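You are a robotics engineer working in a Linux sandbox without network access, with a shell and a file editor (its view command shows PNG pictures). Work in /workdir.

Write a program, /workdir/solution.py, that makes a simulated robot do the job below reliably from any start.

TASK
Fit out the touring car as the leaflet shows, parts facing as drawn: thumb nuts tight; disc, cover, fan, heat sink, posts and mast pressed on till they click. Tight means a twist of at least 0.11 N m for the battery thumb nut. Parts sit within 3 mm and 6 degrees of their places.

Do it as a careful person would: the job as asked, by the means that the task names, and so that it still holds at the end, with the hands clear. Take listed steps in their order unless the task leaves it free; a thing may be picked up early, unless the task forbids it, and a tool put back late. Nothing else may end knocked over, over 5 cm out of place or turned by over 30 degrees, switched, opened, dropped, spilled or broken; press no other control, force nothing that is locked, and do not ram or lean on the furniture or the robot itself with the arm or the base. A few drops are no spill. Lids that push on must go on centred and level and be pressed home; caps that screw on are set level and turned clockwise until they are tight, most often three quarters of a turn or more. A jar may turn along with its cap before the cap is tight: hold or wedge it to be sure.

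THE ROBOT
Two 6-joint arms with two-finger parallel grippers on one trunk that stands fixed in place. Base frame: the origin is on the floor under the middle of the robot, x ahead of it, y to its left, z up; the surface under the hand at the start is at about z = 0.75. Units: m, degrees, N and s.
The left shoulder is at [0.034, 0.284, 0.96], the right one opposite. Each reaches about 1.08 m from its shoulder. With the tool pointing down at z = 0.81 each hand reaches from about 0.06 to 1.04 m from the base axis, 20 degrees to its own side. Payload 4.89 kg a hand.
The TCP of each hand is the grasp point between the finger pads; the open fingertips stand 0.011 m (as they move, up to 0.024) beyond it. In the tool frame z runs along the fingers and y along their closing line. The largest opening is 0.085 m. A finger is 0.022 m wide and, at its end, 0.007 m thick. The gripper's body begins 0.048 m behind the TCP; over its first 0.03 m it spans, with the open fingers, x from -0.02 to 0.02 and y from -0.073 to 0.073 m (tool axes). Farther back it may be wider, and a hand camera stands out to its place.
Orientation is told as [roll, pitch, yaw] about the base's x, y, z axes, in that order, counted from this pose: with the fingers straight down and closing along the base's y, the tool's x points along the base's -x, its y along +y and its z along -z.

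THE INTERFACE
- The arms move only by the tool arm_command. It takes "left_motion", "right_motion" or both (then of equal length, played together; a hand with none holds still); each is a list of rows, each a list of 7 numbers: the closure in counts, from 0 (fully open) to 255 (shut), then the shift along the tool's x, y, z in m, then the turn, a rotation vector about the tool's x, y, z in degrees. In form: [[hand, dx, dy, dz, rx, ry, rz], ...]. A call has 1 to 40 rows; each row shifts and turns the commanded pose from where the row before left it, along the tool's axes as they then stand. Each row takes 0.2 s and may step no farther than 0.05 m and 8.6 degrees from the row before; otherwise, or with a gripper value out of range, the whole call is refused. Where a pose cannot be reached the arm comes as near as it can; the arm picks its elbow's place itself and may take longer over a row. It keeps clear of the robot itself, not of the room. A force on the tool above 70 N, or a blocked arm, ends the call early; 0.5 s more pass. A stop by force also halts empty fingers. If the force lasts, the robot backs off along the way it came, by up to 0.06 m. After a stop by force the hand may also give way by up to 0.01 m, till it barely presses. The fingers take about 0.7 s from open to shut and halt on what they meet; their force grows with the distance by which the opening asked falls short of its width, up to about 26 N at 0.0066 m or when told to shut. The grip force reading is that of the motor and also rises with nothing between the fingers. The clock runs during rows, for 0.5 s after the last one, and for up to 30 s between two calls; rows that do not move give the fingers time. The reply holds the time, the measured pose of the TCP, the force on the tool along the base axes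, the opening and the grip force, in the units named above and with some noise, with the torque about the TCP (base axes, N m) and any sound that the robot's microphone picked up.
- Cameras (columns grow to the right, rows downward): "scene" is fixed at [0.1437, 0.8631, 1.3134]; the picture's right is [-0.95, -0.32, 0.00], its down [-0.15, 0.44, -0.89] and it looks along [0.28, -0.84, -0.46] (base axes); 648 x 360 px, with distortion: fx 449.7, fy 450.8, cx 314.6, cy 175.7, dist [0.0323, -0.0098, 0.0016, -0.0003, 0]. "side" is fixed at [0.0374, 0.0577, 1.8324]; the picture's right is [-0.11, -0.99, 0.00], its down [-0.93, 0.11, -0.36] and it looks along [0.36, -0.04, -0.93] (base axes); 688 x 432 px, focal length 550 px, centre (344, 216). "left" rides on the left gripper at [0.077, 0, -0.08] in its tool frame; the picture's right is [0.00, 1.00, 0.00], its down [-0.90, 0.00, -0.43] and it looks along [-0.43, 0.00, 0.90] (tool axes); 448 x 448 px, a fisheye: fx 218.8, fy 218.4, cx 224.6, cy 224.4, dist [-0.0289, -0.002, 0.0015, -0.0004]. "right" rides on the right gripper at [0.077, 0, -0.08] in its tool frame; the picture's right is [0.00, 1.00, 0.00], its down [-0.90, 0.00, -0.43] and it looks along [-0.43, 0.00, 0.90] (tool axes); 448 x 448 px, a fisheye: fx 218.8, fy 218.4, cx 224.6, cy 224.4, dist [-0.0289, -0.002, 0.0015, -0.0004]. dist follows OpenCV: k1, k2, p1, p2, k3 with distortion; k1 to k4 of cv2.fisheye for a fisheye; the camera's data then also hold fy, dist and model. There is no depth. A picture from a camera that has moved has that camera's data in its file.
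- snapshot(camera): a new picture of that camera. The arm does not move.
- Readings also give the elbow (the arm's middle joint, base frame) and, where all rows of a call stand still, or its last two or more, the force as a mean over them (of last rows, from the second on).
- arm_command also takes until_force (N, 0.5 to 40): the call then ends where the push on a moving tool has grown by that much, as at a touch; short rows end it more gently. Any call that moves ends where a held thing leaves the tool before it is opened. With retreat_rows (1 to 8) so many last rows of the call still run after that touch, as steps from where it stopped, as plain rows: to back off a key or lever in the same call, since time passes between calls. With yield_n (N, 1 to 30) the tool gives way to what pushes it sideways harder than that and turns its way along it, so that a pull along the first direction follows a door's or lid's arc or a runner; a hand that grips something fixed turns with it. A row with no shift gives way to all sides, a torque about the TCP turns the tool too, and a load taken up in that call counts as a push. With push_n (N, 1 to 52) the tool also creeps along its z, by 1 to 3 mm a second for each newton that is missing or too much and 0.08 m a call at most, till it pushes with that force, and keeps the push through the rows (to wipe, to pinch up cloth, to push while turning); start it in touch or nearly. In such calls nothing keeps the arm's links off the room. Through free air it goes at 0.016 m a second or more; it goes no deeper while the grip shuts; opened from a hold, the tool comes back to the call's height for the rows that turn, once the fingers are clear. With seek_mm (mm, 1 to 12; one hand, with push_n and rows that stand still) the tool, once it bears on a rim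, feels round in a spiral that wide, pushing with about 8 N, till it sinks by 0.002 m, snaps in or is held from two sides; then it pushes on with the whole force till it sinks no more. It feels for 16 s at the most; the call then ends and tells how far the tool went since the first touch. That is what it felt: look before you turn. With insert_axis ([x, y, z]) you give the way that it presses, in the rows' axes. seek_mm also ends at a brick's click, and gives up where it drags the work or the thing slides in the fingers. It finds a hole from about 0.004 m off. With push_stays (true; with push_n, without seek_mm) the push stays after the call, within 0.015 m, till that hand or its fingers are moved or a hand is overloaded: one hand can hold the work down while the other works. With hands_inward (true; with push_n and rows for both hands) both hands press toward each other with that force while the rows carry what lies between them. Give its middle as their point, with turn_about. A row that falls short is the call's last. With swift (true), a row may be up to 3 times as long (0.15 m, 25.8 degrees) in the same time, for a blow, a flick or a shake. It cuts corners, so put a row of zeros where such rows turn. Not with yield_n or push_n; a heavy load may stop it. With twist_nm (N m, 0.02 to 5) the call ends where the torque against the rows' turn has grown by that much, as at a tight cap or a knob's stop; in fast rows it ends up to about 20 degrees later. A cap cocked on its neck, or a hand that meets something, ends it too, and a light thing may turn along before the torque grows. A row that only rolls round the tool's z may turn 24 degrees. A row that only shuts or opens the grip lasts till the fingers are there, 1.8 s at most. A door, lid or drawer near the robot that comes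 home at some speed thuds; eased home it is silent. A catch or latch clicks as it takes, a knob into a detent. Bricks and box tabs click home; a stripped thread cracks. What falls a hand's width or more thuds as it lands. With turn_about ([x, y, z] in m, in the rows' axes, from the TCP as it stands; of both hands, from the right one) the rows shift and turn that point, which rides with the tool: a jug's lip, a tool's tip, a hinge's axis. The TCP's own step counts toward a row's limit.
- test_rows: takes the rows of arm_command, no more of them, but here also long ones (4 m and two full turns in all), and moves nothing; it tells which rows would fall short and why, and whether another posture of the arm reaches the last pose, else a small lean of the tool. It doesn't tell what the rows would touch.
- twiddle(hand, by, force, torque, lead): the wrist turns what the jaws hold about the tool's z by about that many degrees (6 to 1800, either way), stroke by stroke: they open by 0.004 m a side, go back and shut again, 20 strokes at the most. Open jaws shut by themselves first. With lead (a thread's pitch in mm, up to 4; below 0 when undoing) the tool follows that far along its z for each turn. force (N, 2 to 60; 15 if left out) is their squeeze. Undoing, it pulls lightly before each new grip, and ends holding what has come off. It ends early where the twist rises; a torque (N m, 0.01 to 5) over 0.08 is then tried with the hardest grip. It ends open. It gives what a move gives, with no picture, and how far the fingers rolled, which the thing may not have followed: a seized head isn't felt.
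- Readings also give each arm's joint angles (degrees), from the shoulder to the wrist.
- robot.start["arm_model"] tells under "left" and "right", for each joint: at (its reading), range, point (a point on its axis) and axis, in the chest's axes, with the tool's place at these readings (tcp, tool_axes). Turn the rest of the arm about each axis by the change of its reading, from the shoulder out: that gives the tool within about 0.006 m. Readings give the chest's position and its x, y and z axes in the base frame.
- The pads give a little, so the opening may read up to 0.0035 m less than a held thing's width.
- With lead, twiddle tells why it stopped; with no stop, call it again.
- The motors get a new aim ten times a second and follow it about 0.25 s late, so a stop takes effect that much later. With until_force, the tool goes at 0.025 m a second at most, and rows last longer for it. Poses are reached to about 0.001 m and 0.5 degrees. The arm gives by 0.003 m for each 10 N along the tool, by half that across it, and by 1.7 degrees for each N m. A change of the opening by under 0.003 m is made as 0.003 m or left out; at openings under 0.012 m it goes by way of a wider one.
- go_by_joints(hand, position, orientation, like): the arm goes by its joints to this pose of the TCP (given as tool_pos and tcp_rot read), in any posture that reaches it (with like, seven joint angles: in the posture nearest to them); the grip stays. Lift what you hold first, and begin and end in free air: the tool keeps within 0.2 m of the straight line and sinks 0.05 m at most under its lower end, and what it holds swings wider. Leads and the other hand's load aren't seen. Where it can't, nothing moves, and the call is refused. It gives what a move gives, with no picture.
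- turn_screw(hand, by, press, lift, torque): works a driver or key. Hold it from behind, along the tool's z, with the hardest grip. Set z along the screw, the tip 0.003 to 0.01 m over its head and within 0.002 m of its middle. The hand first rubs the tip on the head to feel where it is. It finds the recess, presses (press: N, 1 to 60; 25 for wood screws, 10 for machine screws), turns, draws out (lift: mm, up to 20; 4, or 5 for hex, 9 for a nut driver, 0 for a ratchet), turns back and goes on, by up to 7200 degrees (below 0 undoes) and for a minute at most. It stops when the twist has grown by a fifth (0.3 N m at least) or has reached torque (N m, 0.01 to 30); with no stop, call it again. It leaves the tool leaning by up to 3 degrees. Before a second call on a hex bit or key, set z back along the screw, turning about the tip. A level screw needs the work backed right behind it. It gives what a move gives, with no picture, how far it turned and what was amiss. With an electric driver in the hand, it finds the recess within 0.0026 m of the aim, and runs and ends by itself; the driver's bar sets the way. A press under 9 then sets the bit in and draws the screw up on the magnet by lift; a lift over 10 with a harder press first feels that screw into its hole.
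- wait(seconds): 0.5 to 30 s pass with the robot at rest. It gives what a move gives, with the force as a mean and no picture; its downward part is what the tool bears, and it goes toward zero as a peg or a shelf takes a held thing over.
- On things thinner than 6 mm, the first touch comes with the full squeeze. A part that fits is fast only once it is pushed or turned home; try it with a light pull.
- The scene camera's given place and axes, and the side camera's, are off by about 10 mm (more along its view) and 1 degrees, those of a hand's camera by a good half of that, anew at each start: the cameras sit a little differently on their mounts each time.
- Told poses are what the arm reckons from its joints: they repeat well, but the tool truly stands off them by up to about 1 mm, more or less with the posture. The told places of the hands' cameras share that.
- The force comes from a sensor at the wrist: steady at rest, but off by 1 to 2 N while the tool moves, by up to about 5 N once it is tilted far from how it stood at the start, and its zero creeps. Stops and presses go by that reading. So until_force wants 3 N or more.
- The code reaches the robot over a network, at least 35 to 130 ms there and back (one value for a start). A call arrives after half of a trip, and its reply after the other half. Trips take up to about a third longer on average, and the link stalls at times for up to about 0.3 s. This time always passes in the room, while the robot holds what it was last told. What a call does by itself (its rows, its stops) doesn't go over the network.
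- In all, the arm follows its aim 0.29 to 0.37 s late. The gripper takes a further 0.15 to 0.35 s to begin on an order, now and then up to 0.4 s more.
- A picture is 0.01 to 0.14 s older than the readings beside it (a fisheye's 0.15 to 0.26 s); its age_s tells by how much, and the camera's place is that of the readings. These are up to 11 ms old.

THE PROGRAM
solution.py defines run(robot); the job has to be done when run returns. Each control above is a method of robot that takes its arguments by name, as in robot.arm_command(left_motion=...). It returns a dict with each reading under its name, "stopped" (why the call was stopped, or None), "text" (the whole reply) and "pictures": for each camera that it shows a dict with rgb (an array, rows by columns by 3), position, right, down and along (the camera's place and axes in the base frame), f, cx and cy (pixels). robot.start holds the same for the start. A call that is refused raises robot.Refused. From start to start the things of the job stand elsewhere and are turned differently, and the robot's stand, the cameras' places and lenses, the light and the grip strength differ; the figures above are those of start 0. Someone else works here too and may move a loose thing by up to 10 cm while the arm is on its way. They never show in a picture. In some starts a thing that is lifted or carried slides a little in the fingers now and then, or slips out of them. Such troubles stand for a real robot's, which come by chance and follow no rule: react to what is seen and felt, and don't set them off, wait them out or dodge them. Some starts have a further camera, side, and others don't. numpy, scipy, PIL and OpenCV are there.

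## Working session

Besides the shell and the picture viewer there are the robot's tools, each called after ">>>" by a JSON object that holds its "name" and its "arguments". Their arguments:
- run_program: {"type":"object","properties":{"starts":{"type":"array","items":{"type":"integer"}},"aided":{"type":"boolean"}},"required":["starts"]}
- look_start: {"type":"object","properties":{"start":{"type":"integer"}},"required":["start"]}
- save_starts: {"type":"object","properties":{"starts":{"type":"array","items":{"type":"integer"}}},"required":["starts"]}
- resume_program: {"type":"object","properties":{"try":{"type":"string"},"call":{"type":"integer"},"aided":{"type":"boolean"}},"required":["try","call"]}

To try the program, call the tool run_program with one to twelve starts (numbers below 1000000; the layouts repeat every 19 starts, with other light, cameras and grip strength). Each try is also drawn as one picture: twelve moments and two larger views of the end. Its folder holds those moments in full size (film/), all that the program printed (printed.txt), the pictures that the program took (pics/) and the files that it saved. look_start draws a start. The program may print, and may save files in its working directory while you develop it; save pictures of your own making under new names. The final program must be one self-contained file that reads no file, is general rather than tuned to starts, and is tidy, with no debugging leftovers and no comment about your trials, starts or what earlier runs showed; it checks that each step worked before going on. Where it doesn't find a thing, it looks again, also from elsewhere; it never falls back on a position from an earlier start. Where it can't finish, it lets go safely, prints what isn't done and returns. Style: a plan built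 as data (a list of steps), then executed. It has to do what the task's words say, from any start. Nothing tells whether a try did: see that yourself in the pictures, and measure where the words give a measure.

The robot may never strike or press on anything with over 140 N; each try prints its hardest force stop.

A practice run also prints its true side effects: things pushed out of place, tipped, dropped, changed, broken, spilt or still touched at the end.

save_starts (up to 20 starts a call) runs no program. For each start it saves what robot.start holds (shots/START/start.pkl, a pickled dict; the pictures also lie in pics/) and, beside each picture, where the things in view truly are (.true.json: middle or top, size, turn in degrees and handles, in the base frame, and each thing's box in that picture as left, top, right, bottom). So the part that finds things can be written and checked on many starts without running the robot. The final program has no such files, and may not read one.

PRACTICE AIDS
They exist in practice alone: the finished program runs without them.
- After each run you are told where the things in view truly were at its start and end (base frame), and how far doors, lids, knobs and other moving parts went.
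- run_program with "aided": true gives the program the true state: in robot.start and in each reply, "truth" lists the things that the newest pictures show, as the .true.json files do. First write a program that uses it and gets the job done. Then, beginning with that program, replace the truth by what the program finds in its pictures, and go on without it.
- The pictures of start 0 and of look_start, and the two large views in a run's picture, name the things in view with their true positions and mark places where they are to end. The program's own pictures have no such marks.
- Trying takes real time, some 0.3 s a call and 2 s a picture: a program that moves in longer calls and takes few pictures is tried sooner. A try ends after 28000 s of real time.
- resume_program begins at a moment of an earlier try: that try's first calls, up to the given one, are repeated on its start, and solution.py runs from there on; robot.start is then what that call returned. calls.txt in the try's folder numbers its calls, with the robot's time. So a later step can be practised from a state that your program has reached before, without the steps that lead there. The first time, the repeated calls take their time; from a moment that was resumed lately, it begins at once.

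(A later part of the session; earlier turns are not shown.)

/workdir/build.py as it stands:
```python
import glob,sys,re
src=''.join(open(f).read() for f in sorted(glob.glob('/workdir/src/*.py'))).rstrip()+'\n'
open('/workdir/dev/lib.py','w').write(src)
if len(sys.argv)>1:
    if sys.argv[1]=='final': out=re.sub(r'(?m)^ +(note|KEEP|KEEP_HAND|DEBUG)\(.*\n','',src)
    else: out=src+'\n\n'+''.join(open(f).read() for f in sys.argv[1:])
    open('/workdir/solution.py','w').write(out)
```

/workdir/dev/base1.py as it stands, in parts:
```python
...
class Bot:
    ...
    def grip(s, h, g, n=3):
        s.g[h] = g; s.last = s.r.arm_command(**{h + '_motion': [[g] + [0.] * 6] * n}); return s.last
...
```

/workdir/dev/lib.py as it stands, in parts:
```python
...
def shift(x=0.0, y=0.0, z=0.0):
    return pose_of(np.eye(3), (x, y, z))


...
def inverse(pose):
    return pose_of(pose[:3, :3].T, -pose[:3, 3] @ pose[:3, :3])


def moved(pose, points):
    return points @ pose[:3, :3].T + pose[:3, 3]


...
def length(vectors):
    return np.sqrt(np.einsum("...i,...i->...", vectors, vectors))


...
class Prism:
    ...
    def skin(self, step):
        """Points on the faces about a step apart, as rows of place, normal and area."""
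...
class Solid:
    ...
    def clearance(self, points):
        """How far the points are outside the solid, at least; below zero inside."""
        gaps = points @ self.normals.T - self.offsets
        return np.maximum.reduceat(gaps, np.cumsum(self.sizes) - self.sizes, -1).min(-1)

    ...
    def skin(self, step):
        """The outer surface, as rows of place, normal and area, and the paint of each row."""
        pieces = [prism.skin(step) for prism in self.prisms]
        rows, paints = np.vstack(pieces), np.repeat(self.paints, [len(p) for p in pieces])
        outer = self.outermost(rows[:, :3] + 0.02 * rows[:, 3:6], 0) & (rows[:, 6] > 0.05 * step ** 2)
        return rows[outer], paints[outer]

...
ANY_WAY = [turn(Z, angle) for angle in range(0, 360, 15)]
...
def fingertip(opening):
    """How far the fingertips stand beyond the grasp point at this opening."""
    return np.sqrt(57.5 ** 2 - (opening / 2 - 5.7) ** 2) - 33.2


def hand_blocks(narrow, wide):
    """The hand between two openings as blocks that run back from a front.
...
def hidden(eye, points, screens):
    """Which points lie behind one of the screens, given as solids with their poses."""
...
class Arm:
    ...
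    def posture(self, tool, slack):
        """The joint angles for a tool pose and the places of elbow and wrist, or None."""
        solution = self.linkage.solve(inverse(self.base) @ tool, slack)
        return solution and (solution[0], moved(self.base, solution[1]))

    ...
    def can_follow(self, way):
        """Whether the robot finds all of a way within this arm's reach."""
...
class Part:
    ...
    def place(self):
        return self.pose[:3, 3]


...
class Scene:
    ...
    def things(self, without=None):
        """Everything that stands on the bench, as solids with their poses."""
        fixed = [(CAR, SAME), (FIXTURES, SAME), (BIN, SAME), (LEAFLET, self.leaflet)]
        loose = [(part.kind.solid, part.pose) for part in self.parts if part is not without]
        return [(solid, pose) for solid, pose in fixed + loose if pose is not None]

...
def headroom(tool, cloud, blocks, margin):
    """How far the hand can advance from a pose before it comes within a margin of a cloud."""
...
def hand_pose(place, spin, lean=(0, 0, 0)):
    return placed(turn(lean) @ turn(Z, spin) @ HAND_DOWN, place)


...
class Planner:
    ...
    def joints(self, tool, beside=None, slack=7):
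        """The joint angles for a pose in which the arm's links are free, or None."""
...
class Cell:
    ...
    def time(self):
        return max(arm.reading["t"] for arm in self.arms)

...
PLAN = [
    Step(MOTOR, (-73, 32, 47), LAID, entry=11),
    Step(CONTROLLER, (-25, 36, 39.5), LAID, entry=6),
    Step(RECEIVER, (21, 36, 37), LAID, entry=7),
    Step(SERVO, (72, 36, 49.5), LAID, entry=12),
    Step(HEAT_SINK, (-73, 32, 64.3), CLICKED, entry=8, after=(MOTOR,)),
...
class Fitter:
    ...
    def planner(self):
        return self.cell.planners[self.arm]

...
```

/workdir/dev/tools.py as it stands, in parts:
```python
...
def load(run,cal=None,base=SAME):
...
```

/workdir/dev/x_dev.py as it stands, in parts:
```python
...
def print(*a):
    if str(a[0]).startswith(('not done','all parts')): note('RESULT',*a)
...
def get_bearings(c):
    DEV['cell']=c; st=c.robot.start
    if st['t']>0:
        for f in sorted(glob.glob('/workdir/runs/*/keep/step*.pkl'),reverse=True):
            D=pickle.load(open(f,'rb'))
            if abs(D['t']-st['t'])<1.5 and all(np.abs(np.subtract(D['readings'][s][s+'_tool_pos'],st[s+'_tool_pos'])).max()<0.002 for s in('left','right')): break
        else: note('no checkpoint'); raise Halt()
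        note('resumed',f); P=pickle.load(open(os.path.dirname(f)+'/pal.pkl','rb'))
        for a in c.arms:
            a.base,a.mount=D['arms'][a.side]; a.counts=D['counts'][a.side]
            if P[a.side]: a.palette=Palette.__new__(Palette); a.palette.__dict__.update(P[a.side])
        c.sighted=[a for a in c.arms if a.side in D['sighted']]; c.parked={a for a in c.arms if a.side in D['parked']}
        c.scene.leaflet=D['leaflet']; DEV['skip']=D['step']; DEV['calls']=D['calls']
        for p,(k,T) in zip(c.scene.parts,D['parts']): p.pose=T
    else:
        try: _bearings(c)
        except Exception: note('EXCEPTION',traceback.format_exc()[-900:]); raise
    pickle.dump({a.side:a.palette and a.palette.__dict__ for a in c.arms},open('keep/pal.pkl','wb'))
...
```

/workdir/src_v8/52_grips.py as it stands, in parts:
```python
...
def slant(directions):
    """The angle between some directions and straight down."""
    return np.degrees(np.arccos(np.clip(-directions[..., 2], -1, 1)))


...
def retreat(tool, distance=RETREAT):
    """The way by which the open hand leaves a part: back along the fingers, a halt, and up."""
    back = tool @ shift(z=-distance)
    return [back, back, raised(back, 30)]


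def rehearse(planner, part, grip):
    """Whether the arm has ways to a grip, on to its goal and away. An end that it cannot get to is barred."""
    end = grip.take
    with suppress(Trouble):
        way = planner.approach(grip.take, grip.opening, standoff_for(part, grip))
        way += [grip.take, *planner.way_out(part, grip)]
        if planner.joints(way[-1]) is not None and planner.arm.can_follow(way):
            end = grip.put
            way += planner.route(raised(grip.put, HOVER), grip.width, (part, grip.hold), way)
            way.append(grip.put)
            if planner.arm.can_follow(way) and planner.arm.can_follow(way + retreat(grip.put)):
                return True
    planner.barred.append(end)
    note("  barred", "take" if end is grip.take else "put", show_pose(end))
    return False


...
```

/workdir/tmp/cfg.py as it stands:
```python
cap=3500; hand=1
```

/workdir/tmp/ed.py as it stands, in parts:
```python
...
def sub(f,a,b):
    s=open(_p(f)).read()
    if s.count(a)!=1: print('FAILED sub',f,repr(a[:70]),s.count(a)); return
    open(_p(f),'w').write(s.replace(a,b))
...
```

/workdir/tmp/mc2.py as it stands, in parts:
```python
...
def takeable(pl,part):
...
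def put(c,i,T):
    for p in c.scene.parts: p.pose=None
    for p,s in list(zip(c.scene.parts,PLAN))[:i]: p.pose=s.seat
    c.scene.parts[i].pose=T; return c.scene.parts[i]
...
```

```bash
cd /workdir && PYTHONPATH=tmp python3 - <<'E'
from ed import *
g='src/52_grips.py'
sub(g,'''            if planner.arm.can_follow(way) and planner.arm.can_follow(way + retreat(grip.put)):
                return True
''','''            away = retreat(grip.put)
            if planner.arm.posture(away[-1], 0) and all(map(planner.arm.can_follow, (way, way + away))):
                return True
''')
E
cat > tmp/mc4.py <<'E'
from mc2 import *
def plan_drag(planner, part):
    solid, pose = part.kind.solid, part.pose
    cloud, blocks = planner.scene.cloud(part.place, part), hand_blocks(0, 0)
    near = cloud[(cloud[:, 2] > moved(pose, solid.corners)[:, 2].min() + 1.5) & (length(cloud - part.place) < solid.radius + 90)]
    before = np.minimum(solid.clearance(moved(inverse(pose), near)), 0) - 0.7
    slides = []
    for spin in ANY_WAY:
        for reach in range(4, 44, 4):
            offset = reach * spin[:3, 0]
            after = solid.clearance(moved(inverse(pose), near - offset))
            if (after < before).any():
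                break
            room = np.sort(np.minimum(after - 0.3 * (near[:, 2] - part.place[2]).clip(0), 25))[:300].mean()
            slides.append((room - reach / 20, reach, offset))
    slides.sort(key=lambda s: -s[0])
    rows = solid.skin(5)[0]
    tops = moved(pose, rows[rows[:, 3:6] @ pose[2, :3] > 0.7, :3])
    tops = tops[~hidden(part.place + 900 * Z, tops, planner.scene.things(part) + [(solid, pose)])]
    tops = tops[np.argsort(length((tops - part.place)[:, :2]))][::max(len(tops) // 8, 1)]
    leans = [0 * X] + [angle * spin[:3, 0] for angle in (15, 30) for spin in ANY_WAY[::3]]
    tools = [hand_pose(top, spin, lean) @ shift(z=-fingertip(0)) for lean, top, spin in product(leans, tops, range(0, 360, 30))]
    tools = list(islice((t for t in tools if headroom(t, cloud, blocks, 1) > 0 and planner.joints(t) is not None), 60))
    for _, reach, offset in slides[:40]:
        if reach < 8: continue
        for tool in tools:
            if all(headroom(shift(*share * offset) @ tool, cloud, blocks, 1) > 0 for share in (1, .5, .25, .75)):
                return tool, offset
    return len(tools), len(slides)
B=pickle.load(open(f'tmp/bad{sys.argv[1]}.pkl','rb'))
for i,T in B:
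    p=put(c,i,T); t=time.time(); tool,off=plan_drag(PL[int(T[0,3]<-100)],p); t=time.time()-t
    if np.ndim(tool)==0: print(PLAN[i].kind.name,T[:3,3].round(),'no drag',tool,off); continue
    print(PLAN[i].kind.name,T[:3,3].round(),off.round(),'slant %.0f'%slant(tool[:3,2]),takeable(PL[0],put(c,i,shift(*off)@T)),'%.0fs'%t)
E
time ./all2 tmp/mc4.py 1 2
```

```text
heat sink [-106.   50.   68.] [-2.  8.  0.] slant 0 d 0s
fan [-82. -82.   6.] [ 20. -35.   0.] slant 0 + 0s
fan [-100.   47.   48.] no drag 0 4
disc [104.  32.  47.] no drag 0 32
disc [108.  59.  42.] no drag 0 27
disc [97. 15. 39.] no drag 0 1
battery [19. 98. 13.] [-12.  21.   0.] slant 0 + 0s
mast [-101.   22.   39.] [  5. -19.   0.] slant 0 X 1s
mast [-98.  11.  38.] [ -3. -12.   0.] slant 15 X 1s
post [163.  43.   7.] no drag 0 145
post [151.  46.   7.] no drag 0 131
post [100.  22.  43.] no drag 60 0
post [-58.  71.   7.] [16. 28.  0.] slant 15 + 1s
post [-77. -16.  36.] [-8.  0.  0.] slant 0 X 1s
heat sink [-99.  55.  60.] no drag 60 1
fan [-101.   50.   45.] no drag 3 9
disc [107.  32.  42.] no drag 0 21
disc [95. 15. 39.] no drag 0 0
disc [-62. -17.  33.] [-23.  -6.   0.] slant 15 + 1s
disc [172.  60.   5.] [28. 28.  0.] slant 15 + 1s
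disc [102.  59.  38.] no drag 0 0
strap [-50.  -3.  48.] [-6. -6.  0.] slant 0 X 0s
thumb nut [62. -9. 34.] [ 8. -2.  0.] slant 0 d 0s
thumb nut [ 66. -16.  37.] [4. 7. 0.] slant 0 d 0s
thumb nut [ 99. -13.  34.] [-32.   0.   0.] slant 15 X 1s
mast [-157.  -38.    4.] [-35. -20.   0.] slant 0 d 1s
post [-86. -17.  37.] [ 2. -8.  0.] slant 15 X 1s
post [-53.  -2.  41.] no drag 0 5
post [-70.  78.   7.] [28. 28.  0.] slant 0 + 1s
post [ 98. -22.  41.] [-7.  4.  0.] slant 0 X 0s
real	1m6.687s
user	1m54.141s
sys	0m0.492s
```

```bash
cd /workdir && sed -i "s/DEV\['skip'\]=D\['step'\]/DEV['skip']=CFG.get('skip',D['step'])/" dev/x_dev.py && echo "cap=3500; hand=0; skip=3; last=3" > tmp/cfg.py && python3 build.py dev/x_dev.py && python3 -c "
import pickle;D=pickle.load(open('runs/025_start205/keep/step04.pkl','rb'));print(D['t'],D['calls'])"; sed -n 520,526p runs/025_start205/calls.txt | cut -c1-100
```

```text
776.9 523
520 763.6 s snapshot
521 770.5 s arm_command
522 770.5 s test_rows
523 776.9 s arm_command
524 777.0 s test_rows
525 782.6 s arm_command
526 782.6 s snapshot
```

>>> {"name": "resume_program", "arguments": {"try": "025_start205", "call": 523, "aided": true}}

```text
start 205: the program ran to its end; ended at 937 s after 94 calls; force stops 0; side effects: none; picture: runs/026_start205/film.png
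truly, at the start (base frame, m): car servo middle [0.788, 0.093, 0.77], turned 18.0 degrees; car receiver middle [0.73, 0.191, 0.774], turned 120.0 degrees; car speed controller middle [0.543, -0.05, 0.776], turned 109.0 degrees; car motor middle [0.846, -0.302, 0.768], turned 169.0 degrees; race battery middle [0.444, -0.377, 0.778], turned 180.0 degrees; battery strap middle [0.443, -0.184, 0.772], turned 57.0 degrees; foam bumper middle [0.434, 0.109, 0.774], turned -61.0 degrees; bumper plate middle [0.647, 0.21, 0.772], turned -167.0 degrees; lap transponder middle [0.657, -0.211, 0.772], turned -89.0 degrees; servo disc middle [0.727, 0.288, 0.77], turned 121.0 degrees; receiver cover middle [0.645, 0.32, 0.772], turned -90.0 degrees; cooling fan middle [0.784, 0.291, 0.755], turned 168.0 degrees; motor heat sink middle [0.613, -0.306, 0.774], turned -166.0 degrees; battery thumb nut middle [0.577, -0.223, 0.771], turned 92.0 degrees; battery thumb nut middle [0.746, -0.172, 0.771], turned 29.0 degrees; body shell post middle [0.529, 0.212, 0.773], turned 116.0 degrees
truly, at the end (base frame, m): car servo middle [0.607, 0.048, 0.815], turned -90.0 degrees; car receiver middle [0.607, -0.004, 0.803], turned 90.0 degrees; car speed controller middle [0.607, -0.05, 0.805], turned 90.0 degrees; car motor middle [0.616, -0.097, 0.813], turned -91.0 degrees; race battery middle [0.444, -0.377, 0.778], turned 180.0 degrees; battery strap middle [0.443, -0.184, 0.772], turned 57.0 degrees; foam bumper middle [0.434, 0.109, 0.774], turned -60.0 degrees; bumper plate middle [0.647, 0.21, 0.772], turned -167.0 degrees; lap transponder middle [0.657, -0.211, 0.772], turned -89.0 degrees; servo disc middle [0.727, 0.288, 0.77], turned 121.0 degrees; receiver cover middle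 [0.645, 0.32, 0.772], turned -90.0 degrees; cooling fan middle [0.784, 0.291, 0.755], turned 168.0 degrees; motor heat sink middle [0.613, -0.306, 0.774], turned -166.0 degrees; battery thumb nut middle [0.577, -0.223, 0.771], turned 92.0 degrees; body shell post middle [0.53, 0.213, 0.773], turned 34.0 degrees; body shell post middle [0.492, 0.233, 0.773], turned -71.0 degrees
```

```bash
cd /workdir; python3 dev/lg.py 026_205 | cut -c1-420
```

```text
#0 t0 resumed /workdir/runs/025_start205/keep/step04.pkl 
#523 t0 missing [] 
#523 t0 motor 
#523 t0 speed controller 
#523 t0 receiver 
#523 t0 servo 
 532 seen 0.42 o1.2 [85.9 -13.2 44.9] [101 -2 6] | misfit 51.1 -4.6 101.6 | grip left SPOT c31.2 18/15 w33+7/10 to [10 154 10.3] [90 0 -30] | took 0.7 w33.2/32.8 0.2 | out [-4 4.2 48] | TF=[0 1 0] | down: left 0.3 
 560 seen 0.50 o1.8 [9.7 154.4 10] [89 -2 -31] | misfit 133.8 -39.5 92.2 | grip left SPOT c2.7 44/45 w40+10/10 to [10 154 20.8] [0 0 0] | took 0.6 w40.3/40.0 0.1 | down: left 0.6 
 588 seen 0.55 o1.9 [9.1 153.4 21.1] [-1 0 -1] | misfit 133.2 -28.4 1.4 | grip left SEAT c0.1 1/0 w20+10/10 | took 0.6 w20.4/20.0 0.2 | TF=[1 0 0] | at [0 0 0.8] | near 0.48 229 free 0.47 260 
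 617 seen 0.47 o0.5 [72.5 36.3 50.1] [-1 1 -1] | misfit 0.6 0.6 1.5 
#617 t936 heat sink 
#617 t936 halted 
#617 t936 end cpu 27 ['163416', '131564']
```

```bash
cd /workdir && echo "cap=3500; hand=0" > tmp/cfg.py && python3 build.py dev/x_dev.py && rm -rf src_v8 && cp -r src src_v8
```

```text
(no output)
```

>>> {"name": "run_program", "arguments": {"starts": [1009,1011,1016,1019,1021,1023,1024,1025,1017,1022,1012,1014], "aided": true}}

```text
start 1009: the program ran to its end; ended at 2184 s after 1242 calls; force stops 0; side effects: none; picture: runs/027_start1009/film.png
truly, at the start (base frame, m): car servo middle [0.586, 0.272, 0.786], turned 155.0 degrees; car receiver middle [0.582, 0.344, 0.774], turned -139.0 degrees; car speed controller middle [0.802, 0.313, 0.76], turned -15.0 degrees; car motor middle [0.811, -0.204, 0.768], turned 63.0 degrees; race battery middle [0.606, -0.315, 0.778], turned -91.0 degrees; battery strap middle [0.467, -0.154, 0.772], turned -89.0 degrees; foam bumper middle [0.453, 0.18, 0.775], turned -154.0 degrees; bumper plate middle [0.471, -0.013, 0.772], turned -17.0 degrees; lap transponder middle [0.503, -0.297, 0.772], turned 31.0 degrees; servo disc middle [0.749, 0.358, 0.77], turned 178.0 degrees; receiver cover middle [0.732, 0.284, 0.772], turned 110.0 degrees; cooling fan middle [0.541, 0.217, 0.771], turned -102.0 degrees; motor heat sink middle [0.749, -0.174, 0.774], turned 93.0 degrees; battery thumb nut middle [0.516, -0.178, 0.771], turned -15.0 degrees; battery thumb nut middle [0.422, -0.167, 0.755], turned 173.0 degrees; body shell post middle [0.533, 0.313, 0.773], turned -82.0 degrees
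truly, at the end (base frame, m): car servo middle [0.607, 0.096, 0.815], turned -90.0 degrees; car receiver middle [0.582, 0.344, 0.774], turned -139.0 degrees; car speed controller middle [0.607, -0.001, 0.805], turned 90.0 degrees; car motor middle [0.616, -0.049, 0.813], turned -90.0 degrees; race battery middle [0.676, 0.025, 0.807], turned -90.0 degrees; battery strap middle [0.676, 0.024, 0.826], turned -90.0 degrees; foam bumper middle [0.643, 0.217, 0.804], turned -90.0 degrees; bumper plate middle [0.643, 0.209, 0.819], turned 90.0 degrees; lap transponder middle [0.679, 0.109, 0.801], turned 91.0 degrees; servo disc middle [0.607, 0.106, 0.836], turned -125.0 degrees; receiver cover middle [0.732, 0.284, 0.772], turned 110.0 degrees; cooling fan middle [0.607, -0.001, 0.819], turned -90.0 degrees; motor heat sink middle [0.611, -0.048, 0.83], turned 90.0 degrees; battery thumb nut middle [0.676, 0.085, 0.829], turned -78.0 degrees; battery thumb nut middle [0.676, -0.035, 0.829], turned 173.0 degrees; body shell post middle [0.671, -0.125, 0.865], turned -86.0 degrees

start 1011: the program ran to its end; ended at 1902 s after 1013 calls; force stops 0; side effects: none; picture: runs/027_start1011/film.png
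truly, at the start (base frame, m): car servo middle [0.794, 0.317, 0.786], turned 91.0 degrees; car receiver middle [0.663, 0.277, 0.774], turned 87.0 degrees; car speed controller middle [0.491, 0.143, 0.776], turned -79.0 degrees; car motor middle [0.495, -0.272, 0.784], turned 115.0 degrees; race battery middle [0.483, -0.182, 0.777], turned -5.0 degrees; battery strap middle [0.65, -0.417, 0.772], turned 0.0 degrees; foam bumper middle [0.466, 0.024, 0.759], turned -2.0 degrees; bumper plate middle [0.557, -0.048, 0.772], turned -57.0 degrees; lap transponder middle [0.798, -0.455, 0.756], turned -169.0 degrees; servo disc middle [0.794, 0.179, 0.77], turned -66.0 degrees; receiver cover middle [0.755, 0.242, 0.772], turned 6.0 degrees; cooling fan middle [0.597, 0.054, 0.771], turned -70.0 degrees; motor heat sink middle [0.526, -0.41, 0.774], turned 66.0 degrees; battery thumb nut middle [0.587, -0.171, 0.771], turned -134.0 degrees; battery thumb nut middle [0.71, -0.351, 0.771], turned -16.0 degrees; body shell post middle [0.579, 0.289, 0.773], turned 12.0 degrees
truly, at the end (base frame, m): car servo middle [0.657, 0.047, 0.815], turned -90.0 degrees; car receiver middle [0.657, -0.005, 0.803], turned 90.0 degrees; car speed controller middle [0.657, -0.05, 0.805], turned -90.0 degrees; car motor middle [0.666, -0.098, 0.813], turned -89.0 degrees; race battery middle [0.726, -0.025, 0.807], turned -90.0 degrees; battery strap middle [0.726, -0.025, 0.826], turned 90.0 degrees; foam bumper middle [0.692, 0.167, 0.804], turned -90.0 degrees; bumper plate middle [0.693, 0.159, 0.819], turned -90.0 degrees; lap transponder middle [0.729, 0.06, 0.801], turned -90.0 degrees; servo disc middle [0.657, 0.057, 0.836], turned -80.0 degrees; receiver cover middle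 [0.657, -0.004, 0.809], turned -89.0 degrees; cooling fan middle [0.657, -0.05, 0.819], turned -180.0 degrees; motor heat sink middle [0.661, -0.098, 0.83], turned 90.0 degrees; battery thumb nut middle [0.726, 0.035, 0.829], turned -117.0 degrees; battery thumb nut middle [0.726, -0.085, 0.829], turned 2.0 degrees; body shell post middle [0.721, -0.175, 0.865], turned 105.0 degrees

start 1016: the program ran to its end; ended at 3001 s after 1588 calls; force stops 0; side effects: none; picture: runs/027_start1016/film.png
truly, at the start (base frame, m): car servo middle [0.695, 0.319, 0.77], turned 43.0 degrees; car receiver middle [0.692, 0.136, 0.758], turned -65.0 degrees; car speed controller middle [0.68, 0.223, 0.766], turned -105.0 degrees; car motor middle [0.467, -0.227, 0.784], turned -180.0 degrees; race battery middle [0.354, -0.297, 0.778], turned 125.0 degrees; battery strap middle [0.38, -0.143, 0.772], turned -111.0 degrees; foam bumper middle [0.322, 0.228, 0.768], turned -178.0 degrees; bumper plate middle [0.399, -0.007, 0.772], turned -154.0 degrees; lap transponder middle [0.297, -0.151, 0.756], turned 75.0 degrees; servo disc middle [0.317, 0.323, 0.754], turned 162.0 degrees; receiver cover middle [0.483, 0.365, 0.772], turned -116.0 degrees; cooling fan middle [0.434, 0.171, 0.771], turned 1.0 degrees; motor heat sink middle [0.676, -0.337, 0.758], turned 47.0 degrees; battery thumb nut middle [0.467, -0.18, 0.771], turned 103.0 degrees; battery thumb nut middle [0.68, -0.12, 0.755], turned 90.0 degrees; body shell post middle [0.42, 0.29, 0.789], turned -90.0 degrees
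truly, at the end (base frame, m): car servo middle [0.507, 0.097, 0.815], turned -90.0 degrees; car receiver middle [0.507, 0.046, 0.803], turned -90.0 degrees; car speed controller middle [0.507, 0.0, 0.805], turned -90.0 degrees; car motor middle [0.516, -0.048, 0.813], turned -90.0 degrees; race battery middle [0.575, 0.025, 0.807], turned -90.0 degrees; battery strap middle [0.575, 0.025, 0.826], turned -90.0 degrees; foam bumper middle [0.543, 0.217, 0.804], turned -91.0 degrees; bumper plate middle [0.542, 0.209, 0.819], turned -90.0 degrees; lap transponder middle [0.579, 0.11, 0.801], turned 90.0 degrees; servo disc middle [0.507, 0.107, 0.836], turned 76.0 degrees; receiver cover middle [0.507, 0.046, 0.809], turned -90.0 degrees; cooling fan middle [0.507, 0.0, 0.819], turned -90.0 degrees; motor heat sink middle [0.511, -0.048, 0.83], turned -91.0 degrees; battery thumb nut middle [0.576, -0.035, 0.829], turned 115.0 degrees; battery thumb nut middle [0.576, 0.085, 0.829], turned 74.0 degrees; body shell post middle [0.513, 0.209, 0.839], turned -104.0 degrees

start 1019: the program ran to its end; ended at 2455 s after 1285 calls; force stops 0; side effects: none; picture: runs/027_start1019/film.png
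truly, at the start (base frame, m): car servo middle [0.441, 0.228, 0.76], turned 65.0 degrees; car receiver middle [0.839, 0.051, 0.758], turned -79.0 degrees; car speed controller middle [0.77, 0.153, 0.776], turned -4.0 degrees; car motor middle [0.868, -0.291, 0.768], turned 164.0 degrees; race battery middle [0.719, -0.514, 0.772], turned 52.0 degrees; battery strap middle [0.511, -0.238, 0.772], turned -109.0 degrees; foam bumper middle [0.529, 0.05, 0.775], turned -53.0 degrees; bumper plate middle [0.464, -0.074, 0.756], turned 4.0 degrees; lap transponder middle [0.445, -0.262, 0.756], turned 60.0 degrees; servo disc middle [0.856, 0.179, 0.754], turned -65.0 degrees; receiver cover middle [0.775, 0.252, 0.772], turned -86.0 degrees; cooling fan middle [0.478, 0.156, 0.762], turned -97.0 degrees; motor heat sink middle [0.795, -0.389, 0.774], turned 57.0 degrees; battery thumb nut middle [0.638, -0.235, 0.771], turned 83.0 degrees; battery thumb nut middle [0.79, -0.28, 0.773], turned 152.0 degrees; body shell post middle [0.589, 0.235, 0.773], turned -104.0 degrees
truly, at the end (base frame, m): car servo middle [0.658, -0.003, 0.815], turned -90.0 degrees; car receiver middle [0.658, -0.054, 0.803], turned -90.0 degrees; car speed controller middle [0.658, -0.1, 0.805], turned -90.0 degrees; car motor middle [0.667, -0.148, 0.813], turned -90.0 degrees; race battery middle [0.727, -0.075, 0.807], turned -90.0 degrees; battery strap middle [0.726, -0.075, 0.826], turned -90.0 degrees; foam bumper middle [0.693, 0.117, 0.804], turned -90.0 degrees; bumper plate middle [0.693, 0.109, 0.819], turned 90.0 degrees; lap transponder middle [0.729, 0.01, 0.801], turned 89.0 degrees; servo disc middle [0.658, 0.007, 0.836], turned -105.0 degrees; receiver cover middle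 [0.658, -0.054, 0.809], turned -90.0 degrees; cooling fan middle [0.658, -0.1, 0.819], turned -90.0 degrees; motor heat sink middle [0.662, -0.148, 0.83], turned 90.0 degrees; battery thumb nut middle [0.727, -0.015, 0.829], turned 53.0 degrees; battery thumb nut middle [0.727, -0.135, 0.829], turned -41.0 degrees; body shell post middle [0.722, -0.225, 0.865], turned -130.0 degrees

start 1021: the program ran to its end; ended at 2002 s after 1085 calls; force stops 0; side effects: none; picture: runs/027_start1021/film.png
truly, at the start (base frame, m): car servo middle [0.549, 0.301, 0.786], turned -156.0 degrees; car receiver middle [0.622, 0.01, 0.774], turned -90.0 degrees; car speed controller middle [0.316, 0.317, 0.76], turned -145.0 degrees; car motor middle [0.717, -0.335, 0.768], turned 119.0 degrees; race battery middle [0.347, -0.401, 0.778], turned 132.0 degrees; battery strap middle [0.351, -0.215, 0.772], turned -139.0 degrees; foam bumper middle [0.329, 0.084, 0.769], turned 5.0 degrees; bumper plate middle [0.346, -0.042, 0.772], turned 139.0 degrees; lap transponder middle [0.528, -0.44, 0.756], turned 111.0 degrees; servo disc middle [0.674, 0.054, 0.754], turned 84.0 degrees; receiver cover middle [0.444, 0.159, 0.772], turned -35.0 degrees; cooling fan middle [0.681, 0.294, 0.755], turned 172.0 degrees; motor heat sink middle [0.468, -0.471, 0.758], turned -54.0 degrees; battery thumb nut middle [0.45, -0.231, 0.771], turned 54.0 degrees; battery thumb nut middle [0.579, -0.452, 0.755], turned -46.0 degrees; body shell post middle [0.42, 0.24, 0.789], turned -90.0 degrees
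truly, at the end (base frame, m): car servo middle [0.507, 0.047, 0.815], turned -90.0 degrees; car receiver middle [0.507, -0.004, 0.803], turned -90.0 degrees; car speed controller middle [0.508, -0.05, 0.805], turned 90.0 degrees; car motor middle [0.517, -0.098, 0.813], turned -90.0 degrees; race battery middle [0.576, -0.025, 0.807], turned -90.0 degrees; battery strap middle [0.577, -0.024, 0.826], turned -90.0 degrees; foam bumper middle [0.542, 0.167, 0.804], turned -90.0 degrees; bumper plate middle [0.543, 0.159, 0.819], turned 90.0 degrees; lap transponder middle [0.579, 0.06, 0.801], turned 90.0 degrees; servo disc middle [0.507, 0.057, 0.836], turned -42.0 degrees; receiver cover middle [0.507, -0.004, 0.809], turned -90.0 degrees; cooling fan middle [0.508, -0.05, 0.819], turned 91.0 degrees; motor heat sink middle [0.512, -0.098, 0.83], turned 90.0 degrees; battery thumb nut middle [0.576, 0.035, 0.829], turned 84.0 degrees; battery thumb nut middle [0.577, -0.085, 0.829], turned -4.0 degrees; body shell post middle [0.516, -0.175, 0.865], turned -59.0 degrees

start 1023: the program ran to its end; ended at 2113 s after 1100 calls; force stops 0; side effects: none; picture: runs/027_start1023/film.png
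truly, at the start (base frame, m): car servo middle [0.737, 0.4, 0.786], turned -139.0 degrees; car receiver middle [0.769, 0.292, 0.758], turned -160.0 degrees; car speed controller middle [0.407, 0.079, 0.766], turned -107.0 degrees; car motor middle [0.805, -0.224, 0.768], turned -1.0 degrees; race battery middle [0.6, -0.373, 0.771], turned 113.0 degrees; battery strap middle [0.486, -0.071, 0.772], turned 56.0 degrees; foam bumper middle [0.513, 0.21, 0.775], turned -56.0 degrees; bumper plate middle [0.763, -0.043, 0.756], turned 179.0 degrees; lap transponder middle [0.662, -0.129, 0.772], turned 14.0 degrees; servo disc middle [0.796, 0.355, 0.754], turned -7.0 degrees; receiver cover middle [0.722, 0.238, 0.772], turned 177.0 degrees; cooling fan middle [0.73, 0.125, 0.771], turned 170.0 degrees; motor heat sink middle [0.468, -0.24, 0.774], turned 89.0 degrees; battery thumb nut middle [0.582, -0.09, 0.771], turned 1.0 degrees; battery thumb nut middle [0.716, -0.362, 0.755], turned -31.0 degrees; body shell post middle [0.522, 0.359, 0.774], turned 66.0 degrees
truly, at the end (base frame, m): car servo middle [0.607, 0.146, 0.815], turned -90.0 degrees; car receiver middle [0.607, 0.095, 0.803], turned -90.0 degrees; car speed controller middle [0.607, 0.049, 0.805], turned -90.0 degrees; car motor middle [0.616, 0.002, 0.813], turned -90.0 degrees; race battery middle [0.676, 0.074, 0.807], turned -90.0 degrees; battery strap middle [0.676, 0.075, 0.826], turned 90.0 degrees; foam bumper middle [0.642, 0.267, 0.804], turned -90.0 degrees; bumper plate middle [0.642, 0.259, 0.819], turned 90.0 degrees; lap transponder middle [0.679, 0.16, 0.801], turned 90.0 degrees; servo disc middle [0.607, 0.156, 0.836], turned -11.0 degrees; receiver cover middle [0.607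, 0.095, 0.809], turned -90.0 degrees; cooling fan middle [0.607, 0.049, 0.819], turned -90.0 degrees; motor heat sink middle [0.611, 0.001, 0.83], turned 90.0 degrees; battery thumb nut middle [0.676, 0.135, 0.829], turned -41.0 degrees; battery thumb nut middle [0.676, 0.015, 0.829], turned -45.0 degrees; body shell post middle [0.672, 0.259, 0.839], turned 37.0 degrees

start 1024: the program ran to its end; ended at 2445 s after 1224 calls; force stops 0; side effects: none; picture: runs/027_start1024/film.png
truly, at the start (base frame, m): car servo middle [0.828, 0.407, 0.76], turned -2.0 degrees; car receiver middle [0.825, 0.248, 0.758], turned -61.0 degrees; car speed controller middle [0.461, 0.169, 0.76], turned 143.0 degrees; car motor middle [0.694, -0.372, 0.768], turned 78.0 degrees; race battery middle [0.596, -0.372, 0.771], turned 98.0 degrees; battery strap middle [0.66, -0.211, 0.772], turned 105.0 degrees; foam bumper middle [0.534, 0.252, 0.775], turned 178.0 degrees; bumper plate middle [0.53, 0.024, 0.772], turned 171.0 degrees; lap transponder middle [0.532, -0.094, 0.772], turned 7.0 degrees; servo disc middle [0.495, 0.387, 0.77], turned -66.0 degrees; receiver cover middle [0.766, 0.255, 0.772], turned 1.0 degrees; cooling fan middle [0.603, 0.115, 0.771], turned -53.0 degrees; motor heat sink middle [0.518, -0.268, 0.774], turned 44.0 degrees; battery thumb nut middle [0.599, -0.114, 0.771], turned 51.0 degrees; battery thumb nut middle [0.484, -0.167, 0.757], turned -91.0 degrees; body shell post middle [0.614, 0.385, 0.773], turned -12.0 degrees
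truly, at the end (base frame, m): car servo middle [0.657, 0.146, 0.815], turned -90.0 degrees; car receiver middle [0.657, 0.096, 0.803], turned -90.0 degrees; car speed controller middle [0.657, 0.049, 0.805], turned 90.0 degrees; car motor middle [0.665, 0.002, 0.813], turned -90.0 degrees; race battery middle [0.726, 0.075, 0.807], turned -90.0 degrees; battery strap middle [0.725, 0.075, 0.826], turned 90.0 degrees; foam bumper middle [0.693, 0.266, 0.804], turned -90.0 degrees; bumper plate middle [0.693, 0.258, 0.819], turned 90.0 degrees; lap transponder middle [0.729, 0.159, 0.801], turned 90.0 degrees; servo disc middle [0.657, 0.156, 0.836], turned -128.0 degrees; receiver cover middle [0.657, 0.095, 0.809], turned -90.0 degrees; cooling fan middle [0.657, 0.049, 0.819], turned 0.0 degrees; motor heat sink middle [0.661, 0.001, 0.83], turned 90.0 degrees; battery thumb nut middle [0.726, 0.134, 0.829], turned 54.0 degrees; battery thumb nut middle [0.726, 0.014, 0.829], turned -20.0 degrees; body shell post middle [0.663, 0.258, 0.839], turned 108.0 degrees

start 1025: the program ran to its end; ended at 1879 s after 990 calls; force stops 0; side effects: none; picture: runs/027_start1025/film.png
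truly, at the start (base frame, m): car servo middle [0.734, 0.004, 0.76], turned 65.0 degrees; car receiver middle [0.59, 0.286, 0.774], turned -94.0 degrees; car speed controller middle [0.44, 0.103, 0.776], turned 159.0 degrees; car motor middle [0.588, -0.17, 0.784], turned 147.0 degrees; race battery middle [0.395, -0.168, 0.778], turned 169.0 degrees; battery strap middle [0.397, -0.052, 0.772], turned -107.0 degrees; foam bumper middle [0.364, 0.226, 0.759], turned -6.0 degrees; bumper plate middle [0.367, 0.096, 0.756], turned -160.0 degrees; lap transponder middle [0.685, -0.354, 0.756], turned -38.0 degrees; servo disc middle [0.705, 0.414, 0.76], turned 92.0 degrees; receiver cover middle [0.457, 0.263, 0.772], turned -68.0 degrees; cooling fan middle [0.43, 0.188, 0.771], turned -170.0 degrees; motor heat sink middle [0.614, -0.258, 0.774], turned 24.0 degrees; battery thumb nut middle [0.474, -0.146, 0.771], turned -46.0 degrees; battery thumb nut middle [0.713, -0.171, 0.755], turned 7.0 degrees; body shell post middle [0.47, 0.34, 0.789], turned -90.0 degrees
truly, at the end (base frame, m): car servo middle [0.557, 0.147, 0.815], turned -90.0 degrees; car receiver middle [0.557, 0.096, 0.803], turned -90.0 degrees; car speed controller middle [0.557, 0.05, 0.805], turned 90.0 degrees; car motor middle [0.566, 0.002, 0.813], turned -90.0 degrees; race battery middle [0.626, 0.075, 0.807], turned -90.0 degrees; battery strap middle [0.626, 0.075, 0.826], turned -90.0 degrees; foam bumper middle [0.594, 0.267, 0.804], turned -90.0 degrees; bumper plate middle [0.593, 0.258, 0.819], turned 90.0 degrees; lap transponder middle [0.629, 0.16, 0.801], turned -90.0 degrees; servo disc middle [0.557, 0.157, 0.836], turned 13.0 degrees; receiver cover middle [0.557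, 0.096, 0.809], turned -90.0 degrees; cooling fan middle [0.557, 0.05, 0.819], turned 180.0 degrees; motor heat sink middle [0.561, 0.002, 0.83], turned 90.0 degrees; battery thumb nut middle [0.626, 0.135, 0.829], turned -33.0 degrees; battery thumb nut middle [0.626, 0.015, 0.829], turned -8.0 degrees; body shell post middle [0.563, 0.259, 0.839], turned -120.0 degrees

start 1017: the program ran to its end; ended at 2178 s after 1168 calls; force stops 0; side effects: none; picture: runs/027_start1017/film.png
truly, at the start (base frame, m): car servo middle [0.841, 0.097, 0.77], turned -178.0 degrees; car receiver middle [0.785, -0.163, 0.774], turned 2.0 degrees; car speed controller middle [0.828, -0.016, 0.76], turned -64.0 degrees; car motor middle [0.569, -0.562, 0.768], turned -172.0 degrees; race battery middle [0.733, -0.463, 0.778], turned 103.0 degrees; battery strap middle [0.666, -0.302, 0.772], turned -3.0 degrees; foam bumper middle [0.492, -0.023, 0.775], turned 0.0 degrees; bumper plate middle [0.573, -0.108, 0.772], turned 83.0 degrees; lap transponder middle [0.456, -0.426, 0.756], turned -39.0 degrees; servo disc middle [0.657, 0.085, 0.77], turned 42.0 degrees; receiver cover middle [0.75, 0.179, 0.772], turned -22.0 degrees; cooling fan middle [0.473, 0.114, 0.762], turned -168.0 degrees; motor heat sink middle [0.466, -0.314, 0.758], turned 21.0 degrees; battery thumb nut middle [0.598, -0.355, 0.771], turned 125.0 degrees; battery thumb nut middle [0.512, -0.429, 0.771], turned -21.0 degrees; body shell post middle [0.577, 0.107, 0.773], turned -2.0 degrees
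truly, at the end (base frame, m): car servo middle [0.657, -0.053, 0.815], turned -90.0 degrees; car receiver middle [0.657, -0.104, 0.803], turned 90.0 degrees; car speed controller middle [0.657, -0.15, 0.805], turned 90.0 degrees; car motor middle [0.666, -0.198, 0.813], turned -89.0 degrees; race battery middle [0.726, -0.125, 0.807], turned -90.0 degrees; battery strap middle [0.726, -0.126, 0.826], turned 90.0 degrees; foam bumper middle [0.692, 0.067, 0.804], turned -90.0 degrees; bumper plate middle [0.692, 0.059, 0.819], turned 90.0 degrees; lap transponder middle [0.728, -0.04, 0.801], turned 90.0 degrees; servo disc middle [0.657, -0.043, 0.836], turned 41.0 degrees; receiver cover middle [0.657, -0.104, 0.809], turned -90.0 degrees; cooling fan middle [0.657, -0.15, 0.819], turned 180.0 degrees; motor heat sink middle [0.661, -0.198, 0.83], turned 90.0 degrees; battery thumb nut middle [0.726, -0.065, 0.829], turned 176.0 degrees; battery thumb nut middle [0.726, -0.185, 0.829], turned 28.0 degrees; body shell post middle [0.722, 0.059, 0.839], turned 78.0 degrees

start 1022: the program ran to its end; ended at 1805 s after 975 calls; force stops 0; side effects: none; picture: runs/027_start1022/film.png
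truly, at the start (base frame, m): car servo middle [0.788, 0.093, 0.77], turned 18.0 degrees; car receiver middle [0.73, 0.191, 0.774], turned 120.0 degrees; car speed controller middle [0.543, -0.05, 0.776], turned 109.0 degrees; car motor middle [0.846, -0.302, 0.768], turned 169.0 degrees; race battery middle [0.444, -0.377, 0.778], turned 180.0 degrees; battery strap middle [0.443, -0.184, 0.772], turned 57.0 degrees; foam bumper middle [0.434, 0.109, 0.774], turned -61.0 degrees; bumper plate middle [0.647, 0.21, 0.772], turned -167.0 degrees; lap transponder middle [0.657, -0.211, 0.772], turned -89.0 degrees; servo disc middle [0.727, 0.288, 0.77], turned 121.0 degrees; receiver cover middle [0.645, 0.32, 0.772], turned -90.0 degrees; cooling fan middle [0.784, 0.291, 0.755], turned 168.0 degrees; motor heat sink middle [0.613, -0.306, 0.774], turned -166.0 degrees; battery thumb nut middle [0.577, -0.223, 0.771], turned 92.0 degrees; body shell post middle [0.529, 0.212, 0.773], turned 116.0 degrees; body shell post middle [0.492, 0.233, 0.773], turned 10.0 degrees
truly, at the end (base frame, m): car servo middle [0.607, 0.047, 0.815], turned -90.0 degrees; car receiver middle [0.607, -0.004, 0.803], turned 90.0 degrees; car speed controller middle [0.607, -0.05, 0.805], turned 90.0 degrees; car motor middle [0.616, -0.098, 0.813], turned -90.0 degrees; race battery middle [0.676, -0.025, 0.807], turned -90.0 degrees; battery strap middle [0.676, -0.025, 0.826], turned 90.0 degrees; foam bumper middle [0.642, 0.167, 0.804], turned -90.0 degrees; bumper plate middle [0.643, 0.159, 0.819], turned -90.0 degrees; lap transponder middle [0.679, 0.06, 0.801], turned -90.0 degrees; servo disc middle [0.607, 0.057, 0.835], turned 86.0 degrees; receiver cover middle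 [0.607, -0.004, 0.809], turned -90.0 degrees; cooling fan middle [0.607, -0.05, 0.819], turned 90.0 degrees; motor heat sink middle [0.611, -0.098, 0.83], turned -90.0 degrees; battery thumb nut middle [0.676, -0.085, 0.829], turned 90.0 degrees; battery thumb nut middle [0.676, 0.035, 0.829], turned 1.0 degrees; body shell post middle [0.613, 0.159, 0.839], turned 133.0 degrees

start 1012: the program ran to its end; ended at 1826 s after 1037 calls; force stops 0; side effects: none; picture: runs/027_start1012/film.png
truly, at the start (base frame, m): car servo middle [0.448, 0.279, 0.76], turned -128.0 degrees; car receiver middle [0.626, 0.186, 0.774], turned -26.0 degrees; car speed controller middle [0.591, -0.028, 0.776], turned 148.0 degrees; car motor middle [0.833, -0.315, 0.774], turned -89.0 degrees; race battery middle [0.678, -0.413, 0.778], turned 4.0 degrees; battery strap middle [0.503, -0.182, 0.772], turned -4.0 degrees; foam bumper middle [0.498, 0.125, 0.775], turned -23.0 degrees; bumper plate middle [0.467, 0.014, 0.766], turned -65.0 degrees; lap transponder middle [0.469, -0.311, 0.756], turned 116.0 degrees; servo disc middle [0.839, 0.244, 0.754], turned 44.0 degrees; receiver cover middle [0.744, 0.277, 0.772], turned -172.0 degrees; cooling fan middle [0.633, 0.272, 0.771], turned 21.0 degrees; motor heat sink middle [0.793, -0.235, 0.774], turned -84.0 degrees; battery thumb nut middle [0.635, -0.29, 0.771], turned -135.0 degrees; battery thumb nut middle [0.481, -0.379, 0.755], turned 98.0 degrees; body shell post middle [0.57, 0.24, 0.789], turned -90.0 degrees
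truly, at the end (base frame, m): car servo middle [0.657, 0.047, 0.815], turned -90.0 degrees; car receiver middle [0.657, -0.003, 0.803], turned -90.0 degrees; car speed controller middle [0.657, -0.05, 0.805], turned 90.0 degrees; car motor middle [0.666, -0.098, 0.813], turned -90.0 degrees; race battery middle [0.726, -0.024, 0.807], turned -90.0 degrees; battery strap middle [0.726, -0.025, 0.826], turned 90.0 degrees; foam bumper middle [0.693, 0.167, 0.804], turned -90.0 degrees; bumper plate middle [0.692, 0.159, 0.819], turned -90.0 degrees; lap transponder middle [0.729, 0.06, 0.801], turned 90.0 degrees; servo disc middle [0.657, 0.057, 0.836], turned -1.0 degrees; receiver cover middle [0.657, -0.004, 0.809], turned 90.0 degrees; cooling fan middle [0.657, -0.05, 0.819], turned 0.0 degrees; motor heat sink middle [0.661, -0.098, 0.83], turned -90.0 degrees; battery thumb nut middle [0.726, 0.035, 0.829], turned -175.0 degrees; battery thumb nut middle [0.726, -0.085, 0.829], turned 103.0 degrees; body shell post middle [0.663, 0.159, 0.839], turned -109.0 degrees

start 1014: the program ran to its end; ended at 2124 s after 1190 calls; force stops 0; side effects: none; picture: runs/027_start1014/film.png
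truly, at the start (base frame, m): car servo middle [0.829, 0.224, 0.77], turned 127.0 degrees; car receiver middle [0.646, 0.277, 0.774], turned 6.0 degrees; car speed controller middle [0.596, -0.101, 0.776], turned -107.0 degrees; car motor middle [0.733, -0.24, 0.784], turned 84.0 degrees; race battery middle [0.498, -0.386, 0.778], turned -113.0 degrees; battery strap middle [0.66, -0.399, 0.772], turned -114.0 degrees; foam bumper middle [0.462, 0.085, 0.759], turned -10.0 degrees; bumper plate middle [0.533, -0.01, 0.772], turned 0.0 degrees; lap transponder middle [0.799, -0.442, 0.762], turned -167.0 degrees; servo disc middle [0.814, 0.12, 0.754], turned 39.0 degrees; receiver cover middle [0.822, 0.304, 0.764], turned -27.0 degrees; cooling fan middle [0.736, 0.242, 0.771], turned -97.0 degrees; motor heat sink middle [0.859, -0.311, 0.758], turned 117.0 degrees; battery thumb nut middle [0.598, -0.263, 0.771], turned -176.0 degrees; battery thumb nut middle [0.522, -0.301, 0.771], turned 35.0 degrees; body shell post middle [0.595, 0.203, 0.773], turned -104.0 degrees
truly, at the end (base frame, m): car servo middle [0.657, 0.047, 0.815], turned -90.0 degrees; car receiver middle [0.656, -0.004, 0.803], turned -90.0 degrees; car speed controller middle [0.657, -0.05, 0.805], turned -90.0 degrees; car motor middle [0.666, -0.098, 0.813], turned -90.0 degrees; race battery middle [0.726, -0.025, 0.807], turned -90.0 degrees; battery strap middle [0.726, -0.025, 0.826], turned -90.0 degrees; foam bumper middle [0.692, 0.167, 0.804], turned -90.0 degrees; bumper plate middle [0.692, 0.159, 0.819], turned 90.0 degrees; lap transponder middle [0.728, 0.06, 0.801], turned -90.0 degrees; servo disc middle [0.657, 0.057, 0.836], turned 70.0 degrees; receiver cover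 middle [0.657, -0.004, 0.809], turned -90.0 degrees; cooling fan middle [0.657, -0.05, 0.819], turned -90.0 degrees; motor heat sink middle [0.661, -0.098, 0.83], turned -90.0 degrees; battery thumb nut middle [0.726, 0.035, 0.829], turned 134.0 degrees; battery thumb nut middle [0.726, -0.085, 0.829], turned -16.0 degrees; body shell post middle [0.662, 0.159, 0.839], turned 131.0 degrees
```

```bash
cd /workdir; for r in 1009 1011 1016 1019 1021 1023 1024 1025 1017 1022 1012 1014; do echo "== $r $(grep -h agreement runs/027_start$r/log.txt | cut -d' ' -f3,5 | tr '\n' ' ') $(grep -h missing runs/027_start$r/log.txt | cut -d' ' -f4-)"; grep -E "TROUBLE|RESULT|GAVE|halted|EXCEPTION" runs/027_start$r/log.txt | cut -c1-120 | head -30; done; python3 dev/lg.py 027_1009 receiver | cut -c1-300
```

```text
== 1009 left 0.20 right 0.78  ['disc']
236 343   TROUBLE the right camera cannot get a view of it 
237 347   TROUBLE the right camera cannot get a view of it 
240 354   TROUBLE the right camera cannot get a view of it 
243 357   TROUBLE the right camera cannot get a view of it 
246 359   TROUBLE the right camera cannot get a view of it 
249 362   TROUBLE the right camera cannot get a view of it 
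252 364   TROUBLE the right camera cannot get a view of it 
255 367   GAVE UP
424 608   TROUBLE the right arm did not arrive: it fell short 
449 642   TROUBLE the right arm did not arrive: it fell short 
851 1600   TROUBLE the fingers met something on their way to it 
874 1630   TROUBLE the fingers met something on their way to it 
1223 2162   TROUBLE the right camera cannot get a view of it 
1224 2164   TROUBLE the right camera cannot get a view of it 
1227 2170   TROUBLE the right camera cannot get a view of it 
1230 2173   TROUBLE the right camera cannot get a view of it 
1233 2176   TROUBLE the right camera cannot get a view of it 
1236 2178   TROUBLE the right camera cannot get a view of it 
1239 2181   TROUBLE the right camera cannot get a view of it 
1242 2184   GAVE UP
1242 2184 RESULT not done: the receiver at x = 21, y = 36 mm on the car
1242 2184 RESULT not done: the cover at x = 21, y = 36 mm on the car
== 1011 left 0.68 right 0.71  []
977 1826   TROUBLE the left hand has no room to grip it 
1013 1902 RESULT all parts are fitted
== 1016 left 0.69 right 0.77  []
154 204   TROUBLE it slipped out of the fingers 
539 817   TROUBLE it did not go in 
582 910   TROUBLE it did not go in 
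626 1006   TROUBLE it did not go in 
671 1106   TROUBLE it did not go in 
745 1247   TROUBLE it did not go in 
790 1348   TROUBLE it did not go in 
863 1490   TROUBLE it did not go in 
866 1497   GAVE UP
944 1648   TROUBLE it did not go in 
1537 2915   TROUBLE the left arm did not arrive: stopped in row 11 (left hand): the held thing left the tool; the comman
1588 3001 RESULT all parts are fitted
== 1019 left 0.72 right 0.74  []
220 327   TROUBLE the fingers did not close on it 
1285 2455 RESULT all parts are fitted
== 1021 left 0.79 right 0.75  []
1085 2002 RESULT all parts are fitted
== 1023 left 0.76 right 0.78  []
286 455   TROUBLE it did not go in 
338 529   TROUBLE it slipped out of the fingers 
1078 2075   TROUBLE the left arm did not arrive: it fell short 
1100 2113 RESULT all parts are fitted
== 1024 left 0.76 right 0.71  []
432 661   TROUBLE the fingers did not close on it 
1224 2445 RESULT all parts are fitted
== 1025 left 0.78 right 0.76  []
620 968   TROUBLE the left arm did not arrive: it fell short 
990 1879 RESULT all parts are fitted
== 1017 left 0.64 right 0.78  []
211 349   TROUBLE it did not go in 
1168 2178 RESULT all parts are fitted
== 1022 left 0.77 right 0.75  []
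375 552   TROUBLE the fingers did not close on it 
975 1805 RESULT all parts are fitted
== 1012 left 0.72 right 0.78  []
999 1734   TROUBLE the left hand has no room to grip it 
1037 1826 RESULT all parts are fitted
== 1014 left 0.73 right 0.77  []
453 714   TROUBLE it did not go in 
1154 2050   TROUBLE the left hand has no room to grip it 
1190 2124 RESULT all parts are fitted

#236 t343 receiver | TROUBLE the right camera cannot get a view of it | GAVE UP 
#1222 t2160 receiver | TROUBLE the right camera cannot get a view of it | GAVE UP
```

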